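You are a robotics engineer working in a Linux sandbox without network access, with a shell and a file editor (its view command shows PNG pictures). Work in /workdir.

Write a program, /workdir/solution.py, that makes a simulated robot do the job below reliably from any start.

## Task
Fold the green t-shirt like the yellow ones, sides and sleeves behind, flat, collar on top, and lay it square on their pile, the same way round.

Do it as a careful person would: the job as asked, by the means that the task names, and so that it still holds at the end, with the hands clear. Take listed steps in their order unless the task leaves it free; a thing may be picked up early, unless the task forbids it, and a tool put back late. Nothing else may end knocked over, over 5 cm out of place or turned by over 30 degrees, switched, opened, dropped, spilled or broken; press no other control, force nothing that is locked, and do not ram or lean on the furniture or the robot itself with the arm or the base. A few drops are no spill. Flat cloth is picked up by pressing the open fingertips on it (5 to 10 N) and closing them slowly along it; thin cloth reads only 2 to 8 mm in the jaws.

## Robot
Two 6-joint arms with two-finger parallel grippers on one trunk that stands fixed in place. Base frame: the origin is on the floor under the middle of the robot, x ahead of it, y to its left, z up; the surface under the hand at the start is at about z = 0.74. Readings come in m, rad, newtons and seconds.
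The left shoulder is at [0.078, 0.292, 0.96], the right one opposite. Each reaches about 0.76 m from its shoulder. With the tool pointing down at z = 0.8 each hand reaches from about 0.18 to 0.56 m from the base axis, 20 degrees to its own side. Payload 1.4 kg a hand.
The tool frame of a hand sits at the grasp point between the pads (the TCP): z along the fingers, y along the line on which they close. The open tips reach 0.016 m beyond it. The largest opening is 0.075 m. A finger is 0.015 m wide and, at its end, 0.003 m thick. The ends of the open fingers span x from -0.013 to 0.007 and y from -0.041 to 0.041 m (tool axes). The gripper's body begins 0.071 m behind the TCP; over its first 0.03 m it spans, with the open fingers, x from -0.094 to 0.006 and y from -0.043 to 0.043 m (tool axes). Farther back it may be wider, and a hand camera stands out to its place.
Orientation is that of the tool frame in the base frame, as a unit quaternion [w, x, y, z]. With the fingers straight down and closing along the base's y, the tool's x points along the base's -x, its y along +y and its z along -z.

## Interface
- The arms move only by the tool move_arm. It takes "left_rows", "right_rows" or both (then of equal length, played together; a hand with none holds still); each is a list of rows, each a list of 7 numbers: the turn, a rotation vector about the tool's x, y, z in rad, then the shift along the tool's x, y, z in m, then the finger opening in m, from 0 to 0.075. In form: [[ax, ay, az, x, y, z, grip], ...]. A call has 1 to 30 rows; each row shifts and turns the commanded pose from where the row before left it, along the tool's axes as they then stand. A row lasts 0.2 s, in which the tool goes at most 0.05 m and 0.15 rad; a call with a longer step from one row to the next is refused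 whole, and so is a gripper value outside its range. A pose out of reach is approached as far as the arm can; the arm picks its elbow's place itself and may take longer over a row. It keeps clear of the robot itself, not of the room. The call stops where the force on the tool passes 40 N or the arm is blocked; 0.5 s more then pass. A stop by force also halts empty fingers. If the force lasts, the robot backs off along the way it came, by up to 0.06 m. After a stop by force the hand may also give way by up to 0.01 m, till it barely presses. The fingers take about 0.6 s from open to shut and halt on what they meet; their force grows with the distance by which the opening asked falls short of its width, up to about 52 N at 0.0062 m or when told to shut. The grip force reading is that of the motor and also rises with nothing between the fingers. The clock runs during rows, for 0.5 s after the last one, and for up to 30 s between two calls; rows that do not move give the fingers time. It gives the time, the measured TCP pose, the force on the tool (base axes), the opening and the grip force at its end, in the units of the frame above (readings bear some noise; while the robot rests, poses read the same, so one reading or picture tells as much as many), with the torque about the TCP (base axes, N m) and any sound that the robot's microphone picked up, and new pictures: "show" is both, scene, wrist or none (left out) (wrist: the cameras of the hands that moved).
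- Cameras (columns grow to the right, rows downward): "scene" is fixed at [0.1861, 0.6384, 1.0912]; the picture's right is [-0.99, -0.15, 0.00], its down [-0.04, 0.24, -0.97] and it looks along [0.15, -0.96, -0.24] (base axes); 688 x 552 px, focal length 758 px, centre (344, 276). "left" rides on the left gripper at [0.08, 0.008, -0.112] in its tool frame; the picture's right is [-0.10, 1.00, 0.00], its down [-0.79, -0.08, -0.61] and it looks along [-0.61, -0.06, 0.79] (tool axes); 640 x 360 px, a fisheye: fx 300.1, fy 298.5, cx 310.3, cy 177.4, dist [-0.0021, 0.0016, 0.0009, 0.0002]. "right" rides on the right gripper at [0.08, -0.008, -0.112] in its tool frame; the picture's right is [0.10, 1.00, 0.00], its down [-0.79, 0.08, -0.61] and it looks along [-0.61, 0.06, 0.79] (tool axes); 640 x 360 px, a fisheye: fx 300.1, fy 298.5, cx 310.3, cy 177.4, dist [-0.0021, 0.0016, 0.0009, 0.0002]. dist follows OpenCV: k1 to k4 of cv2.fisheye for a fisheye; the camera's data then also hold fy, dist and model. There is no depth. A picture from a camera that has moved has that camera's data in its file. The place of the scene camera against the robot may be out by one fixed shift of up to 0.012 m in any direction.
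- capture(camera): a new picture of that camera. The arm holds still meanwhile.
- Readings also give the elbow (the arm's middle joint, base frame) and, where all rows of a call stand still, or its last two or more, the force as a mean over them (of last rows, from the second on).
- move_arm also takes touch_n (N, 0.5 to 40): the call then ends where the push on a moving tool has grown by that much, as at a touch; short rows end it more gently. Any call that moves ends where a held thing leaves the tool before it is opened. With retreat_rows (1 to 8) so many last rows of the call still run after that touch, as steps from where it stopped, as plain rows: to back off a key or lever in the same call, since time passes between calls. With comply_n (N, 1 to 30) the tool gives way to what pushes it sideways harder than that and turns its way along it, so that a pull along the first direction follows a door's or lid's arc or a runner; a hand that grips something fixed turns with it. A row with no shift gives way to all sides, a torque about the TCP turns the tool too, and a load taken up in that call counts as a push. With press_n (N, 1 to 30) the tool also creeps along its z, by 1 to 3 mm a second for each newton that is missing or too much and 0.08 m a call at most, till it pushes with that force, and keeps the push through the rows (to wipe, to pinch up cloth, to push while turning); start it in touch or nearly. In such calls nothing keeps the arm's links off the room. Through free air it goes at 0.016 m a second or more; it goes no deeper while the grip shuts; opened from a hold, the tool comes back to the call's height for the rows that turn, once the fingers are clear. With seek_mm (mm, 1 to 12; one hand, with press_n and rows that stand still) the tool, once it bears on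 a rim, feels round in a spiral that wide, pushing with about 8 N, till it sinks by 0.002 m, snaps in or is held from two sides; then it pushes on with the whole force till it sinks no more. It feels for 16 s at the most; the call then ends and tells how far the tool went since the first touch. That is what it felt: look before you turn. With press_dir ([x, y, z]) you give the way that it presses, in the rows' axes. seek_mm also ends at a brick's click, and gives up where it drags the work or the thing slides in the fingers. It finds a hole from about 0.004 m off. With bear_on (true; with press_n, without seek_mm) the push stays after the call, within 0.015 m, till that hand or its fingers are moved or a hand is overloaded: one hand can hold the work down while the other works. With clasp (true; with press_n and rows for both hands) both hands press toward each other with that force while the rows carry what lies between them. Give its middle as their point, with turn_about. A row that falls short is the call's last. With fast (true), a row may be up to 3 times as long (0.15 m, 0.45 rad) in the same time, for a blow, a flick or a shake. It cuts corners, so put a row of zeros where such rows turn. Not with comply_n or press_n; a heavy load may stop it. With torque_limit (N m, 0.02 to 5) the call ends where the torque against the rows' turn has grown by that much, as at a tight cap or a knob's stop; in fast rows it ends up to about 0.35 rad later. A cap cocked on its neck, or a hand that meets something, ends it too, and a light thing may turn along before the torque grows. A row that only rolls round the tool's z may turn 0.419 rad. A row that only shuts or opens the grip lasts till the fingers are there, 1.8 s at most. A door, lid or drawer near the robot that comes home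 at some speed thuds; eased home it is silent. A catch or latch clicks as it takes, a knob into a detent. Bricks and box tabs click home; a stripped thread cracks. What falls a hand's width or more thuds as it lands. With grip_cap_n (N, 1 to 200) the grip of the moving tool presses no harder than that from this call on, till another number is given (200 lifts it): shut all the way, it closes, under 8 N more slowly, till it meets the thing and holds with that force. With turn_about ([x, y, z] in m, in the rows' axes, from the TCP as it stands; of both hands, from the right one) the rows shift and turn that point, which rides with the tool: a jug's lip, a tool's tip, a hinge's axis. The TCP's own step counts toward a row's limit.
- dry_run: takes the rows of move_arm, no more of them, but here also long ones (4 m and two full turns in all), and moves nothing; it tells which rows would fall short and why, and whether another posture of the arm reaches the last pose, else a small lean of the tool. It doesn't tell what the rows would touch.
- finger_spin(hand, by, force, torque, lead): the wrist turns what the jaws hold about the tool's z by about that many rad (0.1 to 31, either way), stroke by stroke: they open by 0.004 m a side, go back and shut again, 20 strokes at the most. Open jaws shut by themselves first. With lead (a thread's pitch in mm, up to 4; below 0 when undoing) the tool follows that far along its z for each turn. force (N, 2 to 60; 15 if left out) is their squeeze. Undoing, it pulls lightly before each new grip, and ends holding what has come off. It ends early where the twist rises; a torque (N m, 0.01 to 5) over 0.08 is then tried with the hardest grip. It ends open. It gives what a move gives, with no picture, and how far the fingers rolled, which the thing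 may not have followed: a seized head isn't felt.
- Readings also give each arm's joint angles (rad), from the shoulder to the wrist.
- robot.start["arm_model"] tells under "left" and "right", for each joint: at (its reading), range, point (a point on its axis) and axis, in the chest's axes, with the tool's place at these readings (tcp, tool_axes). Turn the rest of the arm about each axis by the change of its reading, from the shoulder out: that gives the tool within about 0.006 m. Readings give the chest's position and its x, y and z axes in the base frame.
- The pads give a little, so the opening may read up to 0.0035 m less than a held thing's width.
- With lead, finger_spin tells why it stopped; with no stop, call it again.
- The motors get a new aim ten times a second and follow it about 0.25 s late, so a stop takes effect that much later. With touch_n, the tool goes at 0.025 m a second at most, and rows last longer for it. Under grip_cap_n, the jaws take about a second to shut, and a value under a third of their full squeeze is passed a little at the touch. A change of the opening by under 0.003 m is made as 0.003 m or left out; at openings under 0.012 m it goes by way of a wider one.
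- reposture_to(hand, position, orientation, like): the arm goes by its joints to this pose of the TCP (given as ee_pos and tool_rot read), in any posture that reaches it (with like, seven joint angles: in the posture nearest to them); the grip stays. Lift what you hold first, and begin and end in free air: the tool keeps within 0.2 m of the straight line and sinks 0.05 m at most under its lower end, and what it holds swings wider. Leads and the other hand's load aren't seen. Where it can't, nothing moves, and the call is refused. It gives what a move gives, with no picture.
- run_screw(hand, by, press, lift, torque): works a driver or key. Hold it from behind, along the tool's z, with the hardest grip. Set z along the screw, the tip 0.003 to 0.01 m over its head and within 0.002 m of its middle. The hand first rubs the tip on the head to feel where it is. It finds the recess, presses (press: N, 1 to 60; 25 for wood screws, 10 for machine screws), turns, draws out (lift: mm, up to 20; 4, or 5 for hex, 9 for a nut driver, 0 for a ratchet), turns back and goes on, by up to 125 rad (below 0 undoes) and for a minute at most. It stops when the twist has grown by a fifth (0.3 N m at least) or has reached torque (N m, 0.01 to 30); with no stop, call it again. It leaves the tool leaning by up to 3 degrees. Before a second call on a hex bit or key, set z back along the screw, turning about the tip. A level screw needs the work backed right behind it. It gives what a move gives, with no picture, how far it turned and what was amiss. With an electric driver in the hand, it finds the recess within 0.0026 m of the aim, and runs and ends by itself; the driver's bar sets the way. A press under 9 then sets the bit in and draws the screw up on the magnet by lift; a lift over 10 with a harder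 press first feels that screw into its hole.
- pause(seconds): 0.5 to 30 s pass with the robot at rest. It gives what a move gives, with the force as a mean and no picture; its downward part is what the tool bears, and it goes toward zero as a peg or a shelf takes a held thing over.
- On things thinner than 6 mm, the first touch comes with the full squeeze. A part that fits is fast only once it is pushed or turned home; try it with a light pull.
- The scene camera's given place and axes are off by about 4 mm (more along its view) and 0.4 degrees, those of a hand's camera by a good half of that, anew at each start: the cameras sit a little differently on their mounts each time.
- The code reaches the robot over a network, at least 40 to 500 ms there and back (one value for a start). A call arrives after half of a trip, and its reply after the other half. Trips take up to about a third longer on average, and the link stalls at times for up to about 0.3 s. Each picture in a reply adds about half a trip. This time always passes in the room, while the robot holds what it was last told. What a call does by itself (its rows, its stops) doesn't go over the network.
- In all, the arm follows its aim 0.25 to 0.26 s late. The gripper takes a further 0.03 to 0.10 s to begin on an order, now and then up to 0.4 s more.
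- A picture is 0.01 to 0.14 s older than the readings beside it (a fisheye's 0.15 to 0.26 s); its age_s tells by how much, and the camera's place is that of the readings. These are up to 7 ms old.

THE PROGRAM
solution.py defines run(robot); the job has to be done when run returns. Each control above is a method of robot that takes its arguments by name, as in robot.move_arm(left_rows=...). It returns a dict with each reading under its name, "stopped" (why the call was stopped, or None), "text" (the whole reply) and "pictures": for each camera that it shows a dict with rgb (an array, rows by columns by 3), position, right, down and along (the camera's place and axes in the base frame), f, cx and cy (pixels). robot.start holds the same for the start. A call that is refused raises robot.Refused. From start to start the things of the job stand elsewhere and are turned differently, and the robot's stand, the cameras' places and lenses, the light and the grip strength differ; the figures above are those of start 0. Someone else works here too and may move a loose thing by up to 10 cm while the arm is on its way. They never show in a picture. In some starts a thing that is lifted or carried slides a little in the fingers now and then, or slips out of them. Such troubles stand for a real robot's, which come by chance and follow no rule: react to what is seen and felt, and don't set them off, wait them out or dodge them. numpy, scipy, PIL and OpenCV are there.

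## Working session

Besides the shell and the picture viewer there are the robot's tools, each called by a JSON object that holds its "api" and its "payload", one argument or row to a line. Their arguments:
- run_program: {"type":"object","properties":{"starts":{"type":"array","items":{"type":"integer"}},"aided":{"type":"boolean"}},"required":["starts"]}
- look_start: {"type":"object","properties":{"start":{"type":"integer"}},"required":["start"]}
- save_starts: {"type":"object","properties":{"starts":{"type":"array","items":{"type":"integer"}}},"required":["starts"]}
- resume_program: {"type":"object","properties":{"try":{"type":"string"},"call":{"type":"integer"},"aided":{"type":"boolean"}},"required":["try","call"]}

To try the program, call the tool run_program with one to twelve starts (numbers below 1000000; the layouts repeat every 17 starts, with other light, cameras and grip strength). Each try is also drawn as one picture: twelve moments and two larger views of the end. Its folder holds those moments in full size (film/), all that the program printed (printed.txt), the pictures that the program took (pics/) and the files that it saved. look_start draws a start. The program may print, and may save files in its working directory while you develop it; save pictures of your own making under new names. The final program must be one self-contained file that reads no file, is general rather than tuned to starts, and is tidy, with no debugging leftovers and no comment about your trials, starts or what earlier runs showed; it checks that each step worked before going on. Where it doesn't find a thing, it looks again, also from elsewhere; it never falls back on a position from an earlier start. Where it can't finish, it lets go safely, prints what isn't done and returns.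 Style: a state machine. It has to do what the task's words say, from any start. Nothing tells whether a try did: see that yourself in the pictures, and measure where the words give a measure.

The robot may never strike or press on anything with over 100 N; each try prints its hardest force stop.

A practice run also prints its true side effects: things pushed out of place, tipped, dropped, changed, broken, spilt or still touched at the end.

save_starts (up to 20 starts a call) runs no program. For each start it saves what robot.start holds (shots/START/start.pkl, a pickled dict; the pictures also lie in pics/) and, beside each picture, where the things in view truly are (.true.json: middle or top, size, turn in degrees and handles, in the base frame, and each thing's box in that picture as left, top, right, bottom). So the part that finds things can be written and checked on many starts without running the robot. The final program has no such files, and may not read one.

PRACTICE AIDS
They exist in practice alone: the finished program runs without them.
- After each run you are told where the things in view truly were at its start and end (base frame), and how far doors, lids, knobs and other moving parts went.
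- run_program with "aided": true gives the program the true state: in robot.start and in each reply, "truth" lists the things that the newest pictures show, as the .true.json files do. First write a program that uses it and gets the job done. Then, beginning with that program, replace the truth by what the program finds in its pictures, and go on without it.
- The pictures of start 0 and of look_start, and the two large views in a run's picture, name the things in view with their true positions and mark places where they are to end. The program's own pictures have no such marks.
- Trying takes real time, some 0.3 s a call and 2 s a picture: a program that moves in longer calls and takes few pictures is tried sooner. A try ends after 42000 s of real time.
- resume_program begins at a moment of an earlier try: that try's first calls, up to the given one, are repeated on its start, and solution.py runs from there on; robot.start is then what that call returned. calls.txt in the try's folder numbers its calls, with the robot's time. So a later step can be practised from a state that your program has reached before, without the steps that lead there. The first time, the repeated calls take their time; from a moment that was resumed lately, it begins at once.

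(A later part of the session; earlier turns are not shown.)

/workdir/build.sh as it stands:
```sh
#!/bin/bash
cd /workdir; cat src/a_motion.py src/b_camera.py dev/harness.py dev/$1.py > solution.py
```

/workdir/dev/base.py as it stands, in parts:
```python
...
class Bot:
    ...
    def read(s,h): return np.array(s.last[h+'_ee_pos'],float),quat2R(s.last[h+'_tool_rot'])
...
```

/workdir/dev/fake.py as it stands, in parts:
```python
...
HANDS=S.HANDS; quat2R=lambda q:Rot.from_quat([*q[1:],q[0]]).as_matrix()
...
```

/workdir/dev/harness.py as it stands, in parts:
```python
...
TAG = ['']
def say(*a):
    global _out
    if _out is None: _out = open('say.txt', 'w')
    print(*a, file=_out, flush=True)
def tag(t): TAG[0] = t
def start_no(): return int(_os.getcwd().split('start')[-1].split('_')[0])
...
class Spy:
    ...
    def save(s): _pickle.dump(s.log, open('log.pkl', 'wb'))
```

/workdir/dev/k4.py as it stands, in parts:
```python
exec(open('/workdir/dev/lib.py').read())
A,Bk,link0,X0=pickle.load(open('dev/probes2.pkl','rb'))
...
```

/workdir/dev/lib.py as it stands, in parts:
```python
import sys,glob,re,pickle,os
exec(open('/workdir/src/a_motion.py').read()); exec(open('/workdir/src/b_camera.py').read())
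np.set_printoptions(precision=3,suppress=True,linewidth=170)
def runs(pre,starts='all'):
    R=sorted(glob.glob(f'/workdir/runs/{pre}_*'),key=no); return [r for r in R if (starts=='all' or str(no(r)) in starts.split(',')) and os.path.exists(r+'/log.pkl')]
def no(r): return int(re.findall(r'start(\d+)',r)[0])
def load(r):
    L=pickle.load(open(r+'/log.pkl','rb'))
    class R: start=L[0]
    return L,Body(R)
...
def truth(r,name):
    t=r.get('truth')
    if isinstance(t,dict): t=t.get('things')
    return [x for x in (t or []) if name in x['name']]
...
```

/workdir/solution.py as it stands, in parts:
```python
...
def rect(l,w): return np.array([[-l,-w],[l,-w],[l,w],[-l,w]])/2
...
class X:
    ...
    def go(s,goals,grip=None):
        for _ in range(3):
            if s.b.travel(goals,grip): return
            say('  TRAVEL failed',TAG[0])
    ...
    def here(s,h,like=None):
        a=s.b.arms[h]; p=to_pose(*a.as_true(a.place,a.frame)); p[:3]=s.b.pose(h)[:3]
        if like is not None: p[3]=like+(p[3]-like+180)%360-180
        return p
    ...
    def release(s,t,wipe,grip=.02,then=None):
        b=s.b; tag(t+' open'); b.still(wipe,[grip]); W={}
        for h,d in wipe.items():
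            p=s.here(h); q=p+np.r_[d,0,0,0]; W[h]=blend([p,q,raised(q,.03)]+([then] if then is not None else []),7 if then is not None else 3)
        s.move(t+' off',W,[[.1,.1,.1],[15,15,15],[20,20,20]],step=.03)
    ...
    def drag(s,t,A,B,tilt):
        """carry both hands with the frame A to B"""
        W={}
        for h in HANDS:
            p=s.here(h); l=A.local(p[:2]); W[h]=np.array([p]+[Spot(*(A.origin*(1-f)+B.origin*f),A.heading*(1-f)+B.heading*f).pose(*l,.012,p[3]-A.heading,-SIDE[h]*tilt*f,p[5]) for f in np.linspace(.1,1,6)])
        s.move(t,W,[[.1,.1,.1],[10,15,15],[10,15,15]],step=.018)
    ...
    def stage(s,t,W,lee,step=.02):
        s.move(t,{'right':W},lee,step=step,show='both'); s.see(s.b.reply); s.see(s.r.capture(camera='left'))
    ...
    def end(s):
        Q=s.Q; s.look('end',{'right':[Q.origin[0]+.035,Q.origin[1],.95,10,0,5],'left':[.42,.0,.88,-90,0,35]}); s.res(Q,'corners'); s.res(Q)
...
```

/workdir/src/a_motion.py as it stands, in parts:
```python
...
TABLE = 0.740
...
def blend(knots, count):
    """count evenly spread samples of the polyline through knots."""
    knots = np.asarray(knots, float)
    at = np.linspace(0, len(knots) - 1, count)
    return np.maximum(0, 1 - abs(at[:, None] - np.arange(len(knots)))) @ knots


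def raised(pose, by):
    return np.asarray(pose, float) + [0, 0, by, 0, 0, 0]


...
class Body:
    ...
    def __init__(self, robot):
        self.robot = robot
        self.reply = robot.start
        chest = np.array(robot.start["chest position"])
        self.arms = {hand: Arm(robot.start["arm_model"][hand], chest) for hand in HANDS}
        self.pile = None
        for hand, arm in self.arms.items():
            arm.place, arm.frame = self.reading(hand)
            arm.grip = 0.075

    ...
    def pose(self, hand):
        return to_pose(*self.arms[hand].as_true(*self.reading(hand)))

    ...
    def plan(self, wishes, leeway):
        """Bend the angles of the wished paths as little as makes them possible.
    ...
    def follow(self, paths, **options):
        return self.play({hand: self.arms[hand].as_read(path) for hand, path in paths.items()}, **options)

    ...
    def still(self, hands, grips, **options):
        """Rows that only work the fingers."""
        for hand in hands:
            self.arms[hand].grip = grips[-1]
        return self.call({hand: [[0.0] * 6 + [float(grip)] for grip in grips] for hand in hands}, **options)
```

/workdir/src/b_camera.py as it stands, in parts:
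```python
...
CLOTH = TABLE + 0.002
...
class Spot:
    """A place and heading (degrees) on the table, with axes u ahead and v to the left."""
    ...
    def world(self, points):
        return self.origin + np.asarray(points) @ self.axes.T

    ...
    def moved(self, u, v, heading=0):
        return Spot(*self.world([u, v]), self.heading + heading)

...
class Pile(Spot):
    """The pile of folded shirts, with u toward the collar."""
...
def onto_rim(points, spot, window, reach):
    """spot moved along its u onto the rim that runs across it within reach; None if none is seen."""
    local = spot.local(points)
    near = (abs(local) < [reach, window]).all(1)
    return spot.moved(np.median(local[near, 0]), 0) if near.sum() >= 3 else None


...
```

View /workdir/dev/v.png

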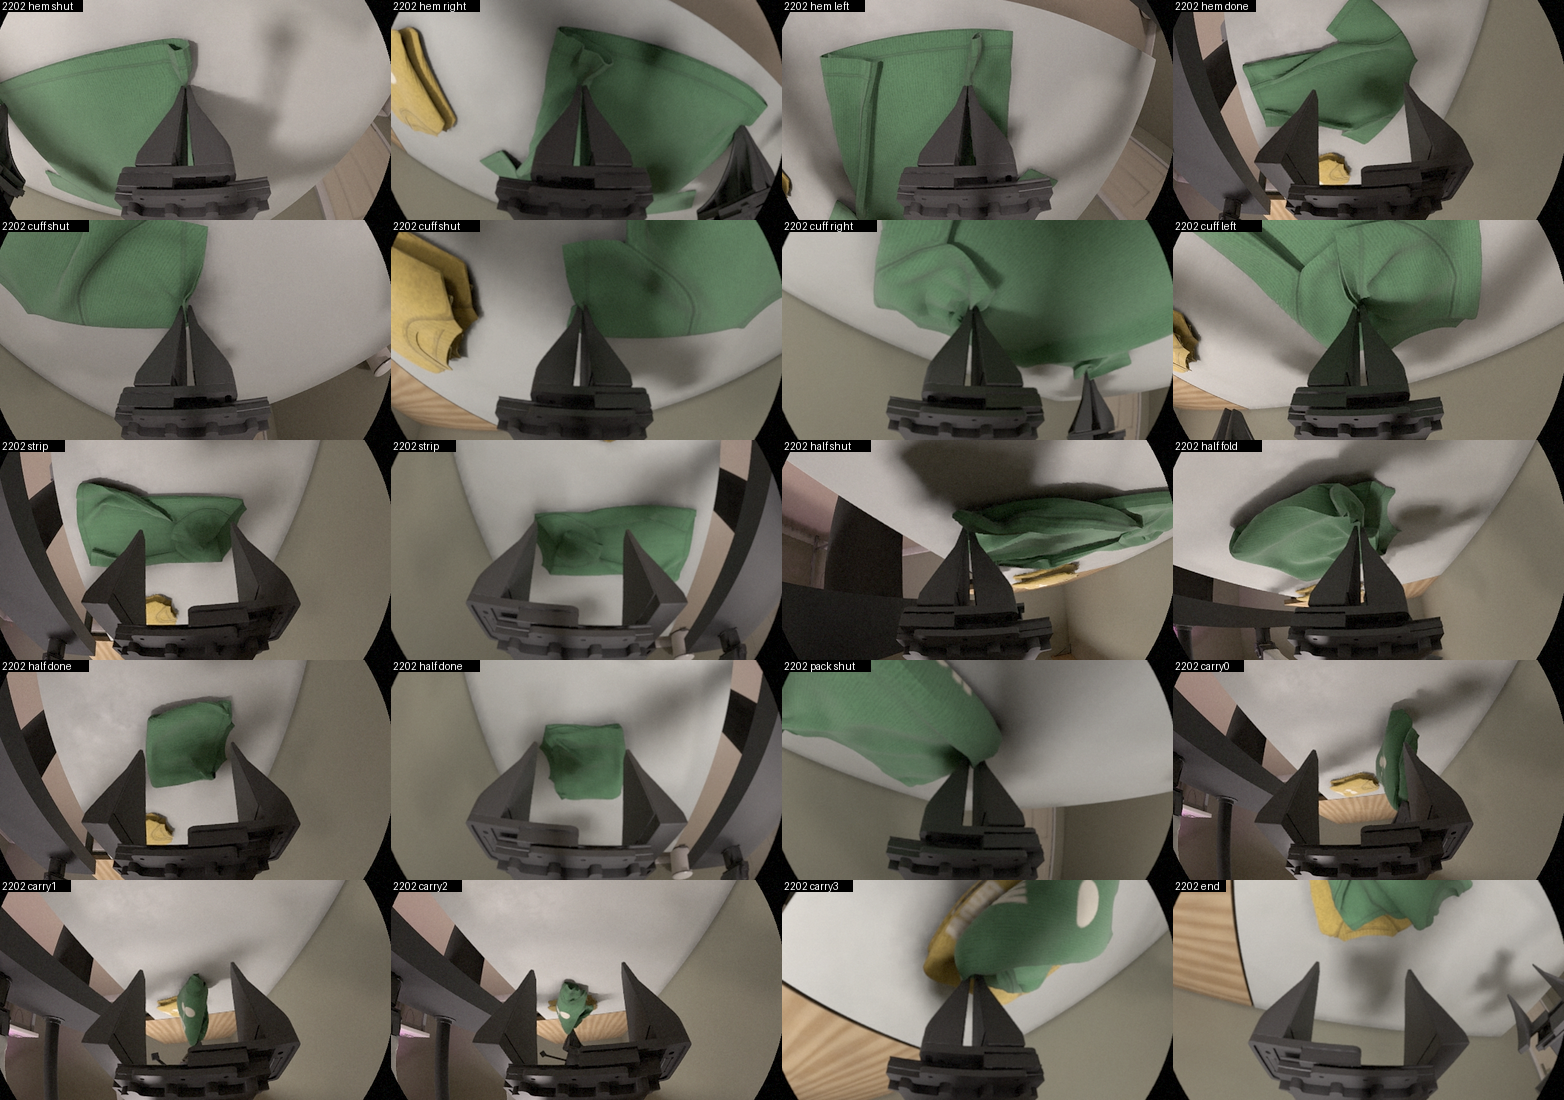

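```bash
cd /workdir
sed -n '36,42p' runs/010_start2202/calls.txt | cut -c1-150
cat > mkres.py <<'EOF'
# usage: mkres.py runprefix file... : builds solution.py for resumes, with what earlier calls had found
import sys,json
exec(open('/workdir/dev/lib.py').read())
K={}
for pre in sys.argv[1].split(','):
    for r in runs(pre):
        L=pickle.load(open(r+'/log.pkl','rb')); ys=[y for d in L for y in truth(d,'yellow') if y['centre'][2]>.76]
        if ys and 'arm_model' in L[0]: K[no(r)]=dict(error={h:e.tolist() for h,e in L[-1]['error'].items()},pile=[*ys[0]['centre'][:2],ys[0]['yaw']+90],arm_model=L[0]['arm_model'])
open('solution.py','w').write(''.join(open(f).read() for f in ['src/a_motion.py','src/b_camera.py','dev/harness.py'])+'KNOWN='+repr(K)+'\n'+''.join(open(f'dev/{f}.py').read() for f in sys.argv[2:]))
EOF
cat > dev/r1.py <<'EOF'

class Y(X):
    def contact(s,t,P,opening,force,thick=.004,high=.05):
        b=s.b; tag(t+' over'); s.go({h:raised(p[0],high) for h,p in P.items()},opening); at={}
        for h,p in P.items():
            at[h]=p[0].copy(); at[h][2]=CLOTH+thick+.01*abs(np.sin(np.radians(at[h][5])))+opening/2*abs(np.sin(np.radians(at[h][4])))
        tag(t+' down'); b.follow({h:np.array([raised(at[h],.025),at[h]]) for h in P},step=.014)
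        for _ in range(3):
            tag(t+' press'); b.still(P,[opening]*3,press_n=force)
            if min(b.reply[h+'_wrist_force'][2] for h in P)>force*.6: break
    def twist(s,t,h,K,G,heading,force=5):
        b=s.b; P=b.plan({h:blend([K.pose(0,0,0,heading),G.pose(0,0,0,heading)],9)},[[25,1,20],[.1,1,20]][:1])[0]
        s.contact(t,P,.075,force); tag(t); dz=b.pose(h)[2]-TABLE-0.004
        b.follow({h:raised(P[h][1:],dz)},step=0.016,press_n=force,show='both'); tag(t+' up'); b.follow({h:raised(P[h][-1],.06)[None]})
        say('GOAL',G.origin,G.heading); return s.pack(t+' done',G)
    def haul(s,K,R,opening=.05,inside=.014,lift=.025):
        b=s.b; Q=s.Q; E=K.moved(0,-.09,-90); E=onto_rim(R,E,.03,.05) or E; tag('watch'); s.go({'left':np.array([.45,.2,.93,-90,0,28])})
        P=b.plan({'right':E.pose(-inside,0,0,90)[None]},[[10,1,15]])[0]; s.contact('pack',P,opening,7); tag('pack shut'); b.still(P,[0.],show='both')
        p=s.here('right'); e=-.088+inside+opening/2; z=Q.height+lift
        W=[p,E.pose(0,0,z*.7,90,5),Q.pose(0,.11,z,0,5),Q.pose(0,.05,z,0,5),Q.pose(0,0,z,0,5),Q.pose(0,e,Q.height+.02,0,10)]
        for i,(a,c) in enumerate([(0,2),(2,3),(3,5)]): s.stage(f'carry{i}',blend(W[a:c+1],5),[[.1,.1,.1],[5,10,15]],step=.014)
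        s.release('pack',{'right':np.r_[Q.axes@[0,-.04],.012]},.035)
    def known(s):
        k=KNOWN[start_no()]; s.Q=s.b.pile=Pile(*k['pile'])
        for h in HANDS: s.b.arms[h].error=np.array(k['error'][h])
    def body(s):
        s.known(); K=Spot(.523,.08,0)
        K,R=s.twist('twist1','left',K,Spot(.40,.03,-80),0)
        K,R=s.twist('twist2','right',K,s.Q.moved(0,.24,-180),160); K=K.moved(0,0,180)
        s.haul(K,R); s.end()
def run(robot):
    if 'arm_model' not in robot.start: robot.start['arm_model']=KNOWN[start_no()]['arm_model']
    spy=Spy(robot)
    try: Y(spy).body()
    except Failed as e: say('FAILED',TAG[0],e)
    finally: spy.save()
EOF
python mkres.py 010 e8 r1 && cat > dev/fake_hooks.py <<'EOF'
def look(s,t,*a,f=S.X.look,**k):
    if t=='hem done': F.green=s.S.world(np.array([p if p[0]>.1 else p*.6 for p in S.SHIRT]))
    if t=='strip': F.green=s.S.world(np.clip(S.SHIRT,[-1,-.087],[1,.087]))
    return f(s,t,*a,**k)
def pack(s,t,K,f=S.X.pack):
    F.green=K.world(S.rect(.19,.175)); return f(s,t,K)
S.X.look=look; S.X.pack=pack
EOF
OMP_NUM_THREADS=1 python dev/fake.py 2202; grep -v COST /tmp/fake/start2202/say.txt | grep -v RES | sed 's/ d\[[^]]*\] F\[[^]]*\]//g; s/rt=[0-9]*//' | cut -c1-150
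```

```text
36 81.5 s move_arm
37 83.2 s move_arm
38 84.8 s move_arm
39 85.6 s move_arm
40 87.0 s move_arm
41 89.0 s move_arm
42 89.8 s move_arm
2202 9 t=51 cpu=3 [] 
1 twist1 over n=5 t=1.8  | l [523,80,790,0,0,4] w=75.0/0
2 twist1 down n=4 t=3.4  | l [523,80,747,0,0,4] w=75.0/0
3 twist1 press n=3 t=4.8  | l [524,80,743,0,0,4] w=75.0/0
4 twist1 press n=3 t=6.2  | l [524,80,739,0,0,4] w=75.0/0
5 twist1 press n=3 t=7.6  | l [525,80,735,0,0,4] w=75.0/0
6 twist1 n=11 t=10.6  | l [400,30,731,-80,0,4] w=75.0/0
7 twist1 up n=3 t=12.0  | l [399,30,804,-80,0,4] w=75.0/0
GOAL [0.4  0.03] -80.0
8 twist1 done n=6 t=14.0  | l [399,180,974,-78,10,0] w=75.0/0 | r [400,-120,970,78,-10,0] w=75.0/0
9 twist1 done n=1 t=15.0  | l [399,180,974,-78,10,0] w=75.0/0 | r [400,-120,970,78,-10,0] w=75.0/0
PACK [0.381 0.025] -75.34571664164505 0.20331493924764443 0.19697795269234603
10 twist2 over n=7 t=17.2  | r [381,25,790,113,0,13] w=75.0/0
11 twist2 down n=3 t=18.6  | r [381,25,748,113,0,13] w=75.0/0
12 twist2 press n=3 t=20.0  | r [381,26,744,113,0,13] w=75.0/0
13 twist2 press n=3 t=21.4  | r [381,27,740,113,0,13] w=75.0/0
14 twist2 press n=3 t=22.8  | r [381,28,737,113,0,13] w=75.0/0
15 twist2 n=12 t=26.0  | r [309,-59,733,28,0,13] w=75.0/0
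16 twist2 up n=3 t=27.4  | r [308,-59,804,28,0,13] w=75.0/0
GOAL [ 0.308 -0.058] -160.0
17 twist2 done n=4 t=29.0  | l [350,100,972,-78,10,0] w=75.0/0 | r [350,-201,974,78,-10,0] w=75.0/0
18 twist2 done n=1 t=30.0  | l [350,100,972,-78,10,0] w=75.0/0 | r [350,-201,974,78,-10,0] w=75.0/0
PACK [ 0.292 -0.064] -154.90014863941173 0.22174413552910394 0.18516030435198472
19 watch n=3 t=31.4  | l [450,200,931,-90,0,28] w=75.0/0
20 pack over n=4 t=33.0  | r [325,-137,792,25,0,0] w=50.0/0
21 pack down n=4 t=34.6  | r [325,-136,747,25,0,0] w=50.0/0
22 pack press n=3 t=36.0  | r [325,-136,743,25,0,0] w=50.0/0
23 pack press n=3 t=37.4  | r [326,-136,739,25,0,0] w=50.0/0
24 pack press n=3 t=38.8  | r [326,-136,735,25,0,0] w=50.0/0
25 pack shut n=1 t=39.8  | r [326,-136,735,25,0,0] w=4.0/0
  PLAN carry0 0.0
26 carry0 n=8 t=42.2  | r [352,-181,810,20,5,0] w=4.0/0
  PLAN carry1 0.0
28 carry1 n=5 t=44.0  | r [373,-237,810,20,5,0] w=4.0/0
  PLAN carry2 0.0
30 carry2 n=8 t=46.4  | r [407,-330,805,20,10,0] w=4.0/0
32 pack open n=1 t=47.4  | r [407,-330,805,20,10,0] w=35.0/0
  PLAN pack off 0.0
33 pack off n=3 t=48.8  | r [420,-368,851,20,10,0] w=35.0/0
34 end n=4 t=50.4  | l [420,0,881,-90,0,35] w=75.0/0 | r [425,-284,954,10,0,5] w=75.0/0
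35 end n=1 t=51.4  | l [420,0,881,-90,0,35] w=75.0/0 | r [425,-284,954,10,0,5] w=75.0/0
```

{"api": "resume_program", "payload": {
  "try": "010_start2202",
  "call": 39,
  "aided": true
}}

```text
start 2202: the program ran to its end; ended at 131 s after 29 calls; force stops 0; side effects: none; picture: runs/011_start2202/film.png
truly, at the start (base frame, m): green t-shirt middle [0.528, 0.131, 0.742], its own corners (two of the hem, then the upper outer ends) [[0.356, -0.057, 0.742], [0.297, 0.238, 0.742], [0.582, 0.377, 0.743], [0.672, -0.075, 0.743]], the middle of its top edge [0.704, 0.166, 0.742], 100% lying open; folded yellow t-shirt middle [0.39, -0.284, 0.77], turned -70.0 degrees; folded yellow t-shirt middle [0.392, -0.273, 0.75], turned -72.0 degrees
truly, at the end (base frame, m): green t-shirt middle [0.362, -0.148, 0.768], its own corners (two of the hem, then the upper outer ends) [[0.284, -0.232, 0.792], [0.399, -0.252, 0.782], [0.302, -0.087, 0.752], [0.349, -0.098, 0.745]], the middle of its top edge [0.321, -0.144, 0.742], 36% lying open; folded yellow t-shirt middle [0.39, -0.284, 0.77], turned -70.0 degrees; folded yellow t-shirt middle [0.392, -0.273, 0.75], turned -72.0 degrees
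```

```bash
cd /workdir; ls runs | tail -20; cat runs/011_start2202/say.txt | cut -c1-260
```

```text
009_start1027
009_start1028
009_start1029
009_start1030
009_start1031
009_start1034
009_start1035
010_start2040
010_start2064
010_start2076
010_start2096
010_start2121
010_start2128
010_start2152
010_start2170
010_start2190
010_start2202
010_start2214
010_start2228
011_start2202
1 twist1 over n=5 t=87.5 rt=3 | l [517,84,795,-3,1,9] d[-5,5,5] F[-3,2,0] w=74.6/0
2 twist1 down n=4 t=88.9 rt=17 | l [519,83,750,2,0,9] d[-3,3,3] F[-5,2,6] w=74.6/0
3 twist1 press n=3 t=90.0 rt=49 | l [519,83,750,2,0,9] d[-3,3,3] F[-5,2,6] w=74.6/0
4 twist1 n=11 t=92.8 rt=121 | l [417,21,754,-76,3,12] d[16,-9,8] F[4,-2,11] w=74.3/0
5 twist1 up n=2 t=93.9 rt=143 | l [402,29,775,-77,1,10] d[2,-1,-25] F[0,0,-2] w=74.6/0
  STOP twist1 up None ['left hand out of rea: row 2 (row 2: the arm would meet the other arm; short by 0.022 m and 0.0 rad)']
GOAL [0.4  0.03] -80.0
6 twist1 done n=7 t=95.0 rt=149 | l [393,29,778,-79,0,9] d[-4,-148,-192] F[2,-1,0] w=74.6/0 | r [477,-104,997,76,-14,5] d[75,15,26] F[2,2,0] w=75.0/0
  STOP twist1 done None ['left hand out of rea: row 1 (row 1: the arm would meet the other arm; short by 0.042 m and 0.157 rad)']
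  TRAVEL failed twist1 done
7 twist1 done n=5 t=97.5 rt=155 | l [404,177,974,-77,10,1] d[4,-2,3] F[0,0,0] w=74.6/0 | r [402,-121,972,78,-10,0] d[2,-1,2] F[2,1,-1] w=75.0/0
8 twist1 done n=1 t=98.2 rt=159 | l [400,182,975,-78,10,0] d[-2,3,3] F[2,0,0] w=74.6/0 | r [403,-120,972,78,-11,0] d[2,1,1] F[2,1,0] w=75.0/0
PACK [0.398 0.04 ] -68.22766877058137 0.20374202224902951 0.22356089823811598
RES twist1 done 0.78 0.34 [[86,-53,5],[90,118,17],[32,-61,13],[44,-3,6],[109,-2,2]]
RES twist1 done 0.78 0.34 [[-74,-110,22],[94,-109,3],[97,114,8],[-74,75,20],[109,-2,2]]
  TRAVEL failed twist2 over
  TRAVEL failed twist2 over
  TRAVEL failed twist2 over
9 twist2 down n=20 t=103.6 rt=179 | r [405,39,756,70,-1,14] d[7,-1,7] F[-2,-4,9] w=75.0/0
10 twist2 press n=3 t=104.8 rt=207 | r [405,39,757,70,-1,14] d[7,-1,8] F[2,0,9] w=75.0/0
11 twist2 n=13 t=108.0 rt=288 | r [346,-34,755,-21,5,20] d[36,24,1] F[4,2,15] w=74.6/0
12 twist2 up n=3 t=109.3 rt=318 | r [315,-52,804,-22,0,16] d[7,6,3] F[-1,0,-1] w=75.0/0
GOAL [ 0.308 -0.058] -160.0
13 twist2 done n=7 t=111.3 rt=322 | l [347,103,972,-79,9,0] d[-2,3,2] F[-1,2,-1] w=74.6/0 | r [350,-194,974,74,-12,1] d[0,6,4] F[0,1,-2] w=75.0/0
14 twist2 done n=1 t=112.1 rt=326 | l [347,104,972,-79,10,0] d[-1,2,1] F[-2,2,-1] w=74.6/0 | r [349,-196,974,77,-11,0] d[-1,1,2] F[0,0,-2] w=75.0/0
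PACK [ 0.366 -0.032] -203.57395284645068 0.21796727705010735 0.20270889302468809
RES twist2 done 0.777 0.34 [[55,80,5],[-114,86,17],[63,26,13],[5,38,5],[4,102,2]]
RES twist2 done 0.777 0.34 [[112,87,3],[-113,90,7],[-71,-81,21],[113,-78,22],[4,102,2]]
15 watch n=3 t=113.7 rt=329 | l [443,207,935,-89,0,26] d[-7,7,5] F[-3,0,0] w=74.6/0
16 pack over n=7 t=115.7 rt=334 | r [325,-117,797,-19,-1,0] d[-6,-3,7] F[0,0,0] w=50.0/0
17 pack down n=4 t=117.1 rt=343 | r [328,-112,748,-24,-1,0] d[-2,1,2] F[0,0,2] w=50.0/0
18 pack press n=3 t=118.3 rt=366 | r [328,-110,744,-24,0,0] d[-2,3,-2] F[-1,-2,11] w=49.8/0
19 pack shut n=1 t=119.5 rt=393 | r [332,-104,744,-24,2,0] d[1,9,4] F[1,0,10] w=2.2/58
  PLAN carry0 0.0
20 carry0 n=10 t=122.2 rt=443 | r [355,-177,805,17,5,1] d[2,3,-1] F[-2,-1,1] w=1.7/58
  PLAN carry1 0.0
22 carry1 n=5 t=124.0 rt=481 | r [371,-234,805,18,5,0] d[-2,3,-1] F[-3,1,0] w=1.7/58
  PLAN carry2 0.0
24 carry2 n=8 t=126.4 rt=531 | r [405,-329,800,18,9,0] d[-2,1,-1] F[-3,1,0] w=1.7/59
26 pack open n=1 t=127.8 rt=557 | r [404,-329,800,19,10,0] d[-3,1,-1] F[1,0,1] w=34.7/0
  PLAN pack off 0.0
27 pack off n=3 t=129.0 rt=562 | r [419,-367,838,19,10,1] d[0,0,-4] F[1,0,0] w=34.7/0
28 end n=4 t=130.5 rt=564 | l [417,3,886,-92,0,35] d[-2,3,6] F[0,0,1] w=74.6/0 | r [424,-283,948,10,1,5] d[-1,1,-2] F[1,1,0] w=74.6/0
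29 end n=1 t=131.3 rt=568 | l [419,2,886,-91,0,35] d[0,1,3] F[-2,0,1] w=74.6/0 | r [423,-283,948,10,0,5] d[-1,0,-1] F[2,0,0] w=74.6/0
RES end 0.812 0.36 [[-78,251,7],[-30,-21,46],[38,-47,49],[121,163,16],[-17,155,2]]
RES end 0.812 0.36 [[-82,85,52],[19,27,42],[-15,215,12],[25,189,5],[-17,155,2]]
```

```bash
cd /workdir; cat dev/r1.py; cat dev/harness.py; cat mkres.py; cat build.sh
```

```text
class Y(X):
    def contact(s,t,P,opening,force,thick=.004,high=.05):
        b=s.b; tag(t+' over'); s.go({h:raised(p[0],high) for h,p in P.items()},opening); at={}
        for h,p in P.items():
            at[h]=p[0].copy(); at[h][2]=CLOTH+thick+.01*abs(np.sin(np.radians(at[h][5])))+opening/2*abs(np.sin(np.radians(at[h][4])))
        tag(t+' down'); b.follow({h:np.array([raised(at[h],.025),at[h]]) for h in P},step=.014)
        for _ in range(3):
            tag(t+' press'); b.still(P,[opening]*3,press_n=force)
            if min(b.reply[h+'_wrist_force'][2] for h in P)>force*.6: break
    def twist(s,t,h,K,G,heading,force=5):
        b=s.b; P=b.plan({h:blend([K.pose(0,0,0,heading),G.pose(0,0,0,heading)],9)},[[25,1,20],[.1,1,20]][:1])[0]
        s.contact(t,P,.075,force); tag(t); dz=b.pose(h)[2]-TABLE-0.004
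        b.follow({h:raised(P[h][1:],dz)},step=0.016,press_n=force,show='both'); tag(t+' up'); b.follow({h:raised(P[h][-1],.06)[None]})
        say('GOAL',G.origin,G.heading); return s.pack(t+' done',G)
    def haul(s,K,R,opening=.05,inside=.014,lift=.025):
        b=s.b; Q=s.Q; E=K.moved(0,-.09,-90); E=onto_rim(R,E,.03,.05) or E; tag('watch'); s.go({'left':np.array([.45,.2,.93,-90,0,28])})
        P=b.plan({'right':E.pose(-inside,0,0,90)[None]},[[10,1,15]])[0]; s.contact('pack',P,opening,7); tag('pack shut'); b.still(P,[0.],show='both')
        p=s.here('right'); e=-.088+inside+opening/2; z=Q.height+lift
        W=[p,E.pose(0,0,z*.7,90,5),Q.pose(0,.11,z,0,5),Q.pose(0,.05,z,0,5),Q.pose(0,0,z,0,5),Q.pose(0,e,Q.height+.02,0,10)]
        for i,(a,c) in enumerate([(0,2),(2,3),(3,5)]): s.stage(f'carry{i}',blend(W[a:c+1],5),[[.1,.1,.1],[5,10,15]],step=.014)
        s.release('pack',{'right':np.r_[Q.axes@[0,-.04],.012]},.035)
    def known(s):
        k=KNOWN[start_no()]; s.Q=s.b.pile=Pile(*k['pile'])
        for h in HANDS: s.b.arms[h].error=np.array(k['error'][h])
    def body(s):
        s.known(); K=Spot(.523,.08,0)
        K,R=s.twist('twist1','left',K,Spot(.40,.03,-80),0)
        K,R=s.twist('twist2','right',K,s.Q.moved(0,.24,-180),160); K=K.moved(0,0,180)
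        s.haul(K,R); s.end()
def run(robot):
    if 'arm_model' not in robot.start: robot.start['arm_model']=KNOWN[start_no()]['arm_model']
    spy=Spy(robot)
    try: Y(spy).body()
    except Failed as e: say('FAILED',TAG[0],e)
    finally: spy.save()

# ---------------------------------------------------------------- development harness
import os as _os, pickle as _pickle, time as _time
np.set_printoptions(precision=3, suppress=True, linewidth=200)
_out = None
TAG = ['']
def say(*a):
    global _out
    if _out is None: _out = open('say.txt', 'w')
    print(*a, file=_out, flush=True)
def tag(t): TAG[0] = t
def start_no(): return int(_os.getcwd().split('start')[-1].split('_')[0])
def truth(r, name):
    t = r.get('truth')
    if isinstance(t, dict): t = t.get('things')
    return [x for x in (t or []) if name in x['name']]
class Spy:
    def __init__(s, robot):
        s.r = robot; s.start = robot.start; s.Refused = robot.Refused; s.log = []; s.t0 = _time.time(); s.body = None; s.last = robot.start
        s.keep(robot.start, 'start')
    def keep(s, r, t=None):
        d = {k: v for k, v in r.items() if k != 'text'}; d['tag'] = t or TAG[0]; d.setdefault('pictures', None)
        if s.body: d['error'] = {h: a.error.copy() for h, a in s.body.arms.items()}
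        s.log.append(d)
    def move_arm(s, **kw):
        r = s.r.move_arm(**kw); s.last = r; s.keep(r)
        n = len(kw.get('left_rows') or kw['right_rows'])
        msg = f"{len(s.log)-1} {TAG[0]} n={n} t={r['time']:.1f} rt={_time.time()-s.t0:.0f}"
        if s.body:
            old = s.body.reply; s.body.reply = r
            for h in HANDS:
                if kw.get(h + '_rows'):
                    p = s.body.pose(h); dp = (s.body.reading(h)[0] - s.body.arms[h].place) * 1000
                    msg += f" | {h[0]} {(p*[1000,1000,1000,1,1,1]).round().astype(int).tolist()} d{dp.round().astype(int).tolist()} F{np.round(r[h+'_wrist_force']).astype(int).tolist()} w={r[h+'_gripper_width']*1000:.1f}/{r[h+'_grasp_force']:.0f}".replace(', ', ',')
            s.body.reply = old
        say(msg)
        short = [k[:20] + ': ' + str(r[k]) for k in r if 'out of reach' in k]
        if r['stopped'] or short: say('  STOP', TAG[0], r['stopped'], short)
        return r
    def capture(s, camera):
        r = s.r.capture(camera=camera); d = dict(s.last); d.update(r); s.keep(d); return r
    def __getattr__(s, k): return getattr(s.r, k)
    def save(s): _pickle.dump(s.log, open('log.pkl', 'wb'))
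# usage: mkres.py runprefix file... : builds solution.py for resumes, with what earlier calls had found
import sys,json
exec(open('/workdir/dev/lib.py').read())
K={}
for pre in sys.argv[1].split(','):
    for r in runs(pre):
        L=pickle.load(open(r+'/log.pkl','rb')); ys=[y for d in L for y in truth(d,'yellow') if y['centre'][2]>.76]
        if ys and 'arm_model' in L[0]: K[no(r)]=dict(error={h:e.tolist() for h,e in L[-1]['error'].items()},pile=[*ys[0]['centre'][:2],ys[0]['yaw']+90],arm_model=L[0]['arm_model'])
open('solution.py','w').write(''.join(open(f).read() for f in ['src/a_motion.py','src/b_camera.py','dev/harness.py'])+'KNOWN='+repr(K)+'\n'+''.join(open(f'dev/{f}.py').read() for f in sys.argv[2:]))
#!/bin/bash
cd /workdir; cat src/a_motion.py src/b_camera.py dev/harness.py dev/$1.py > solution.py
```

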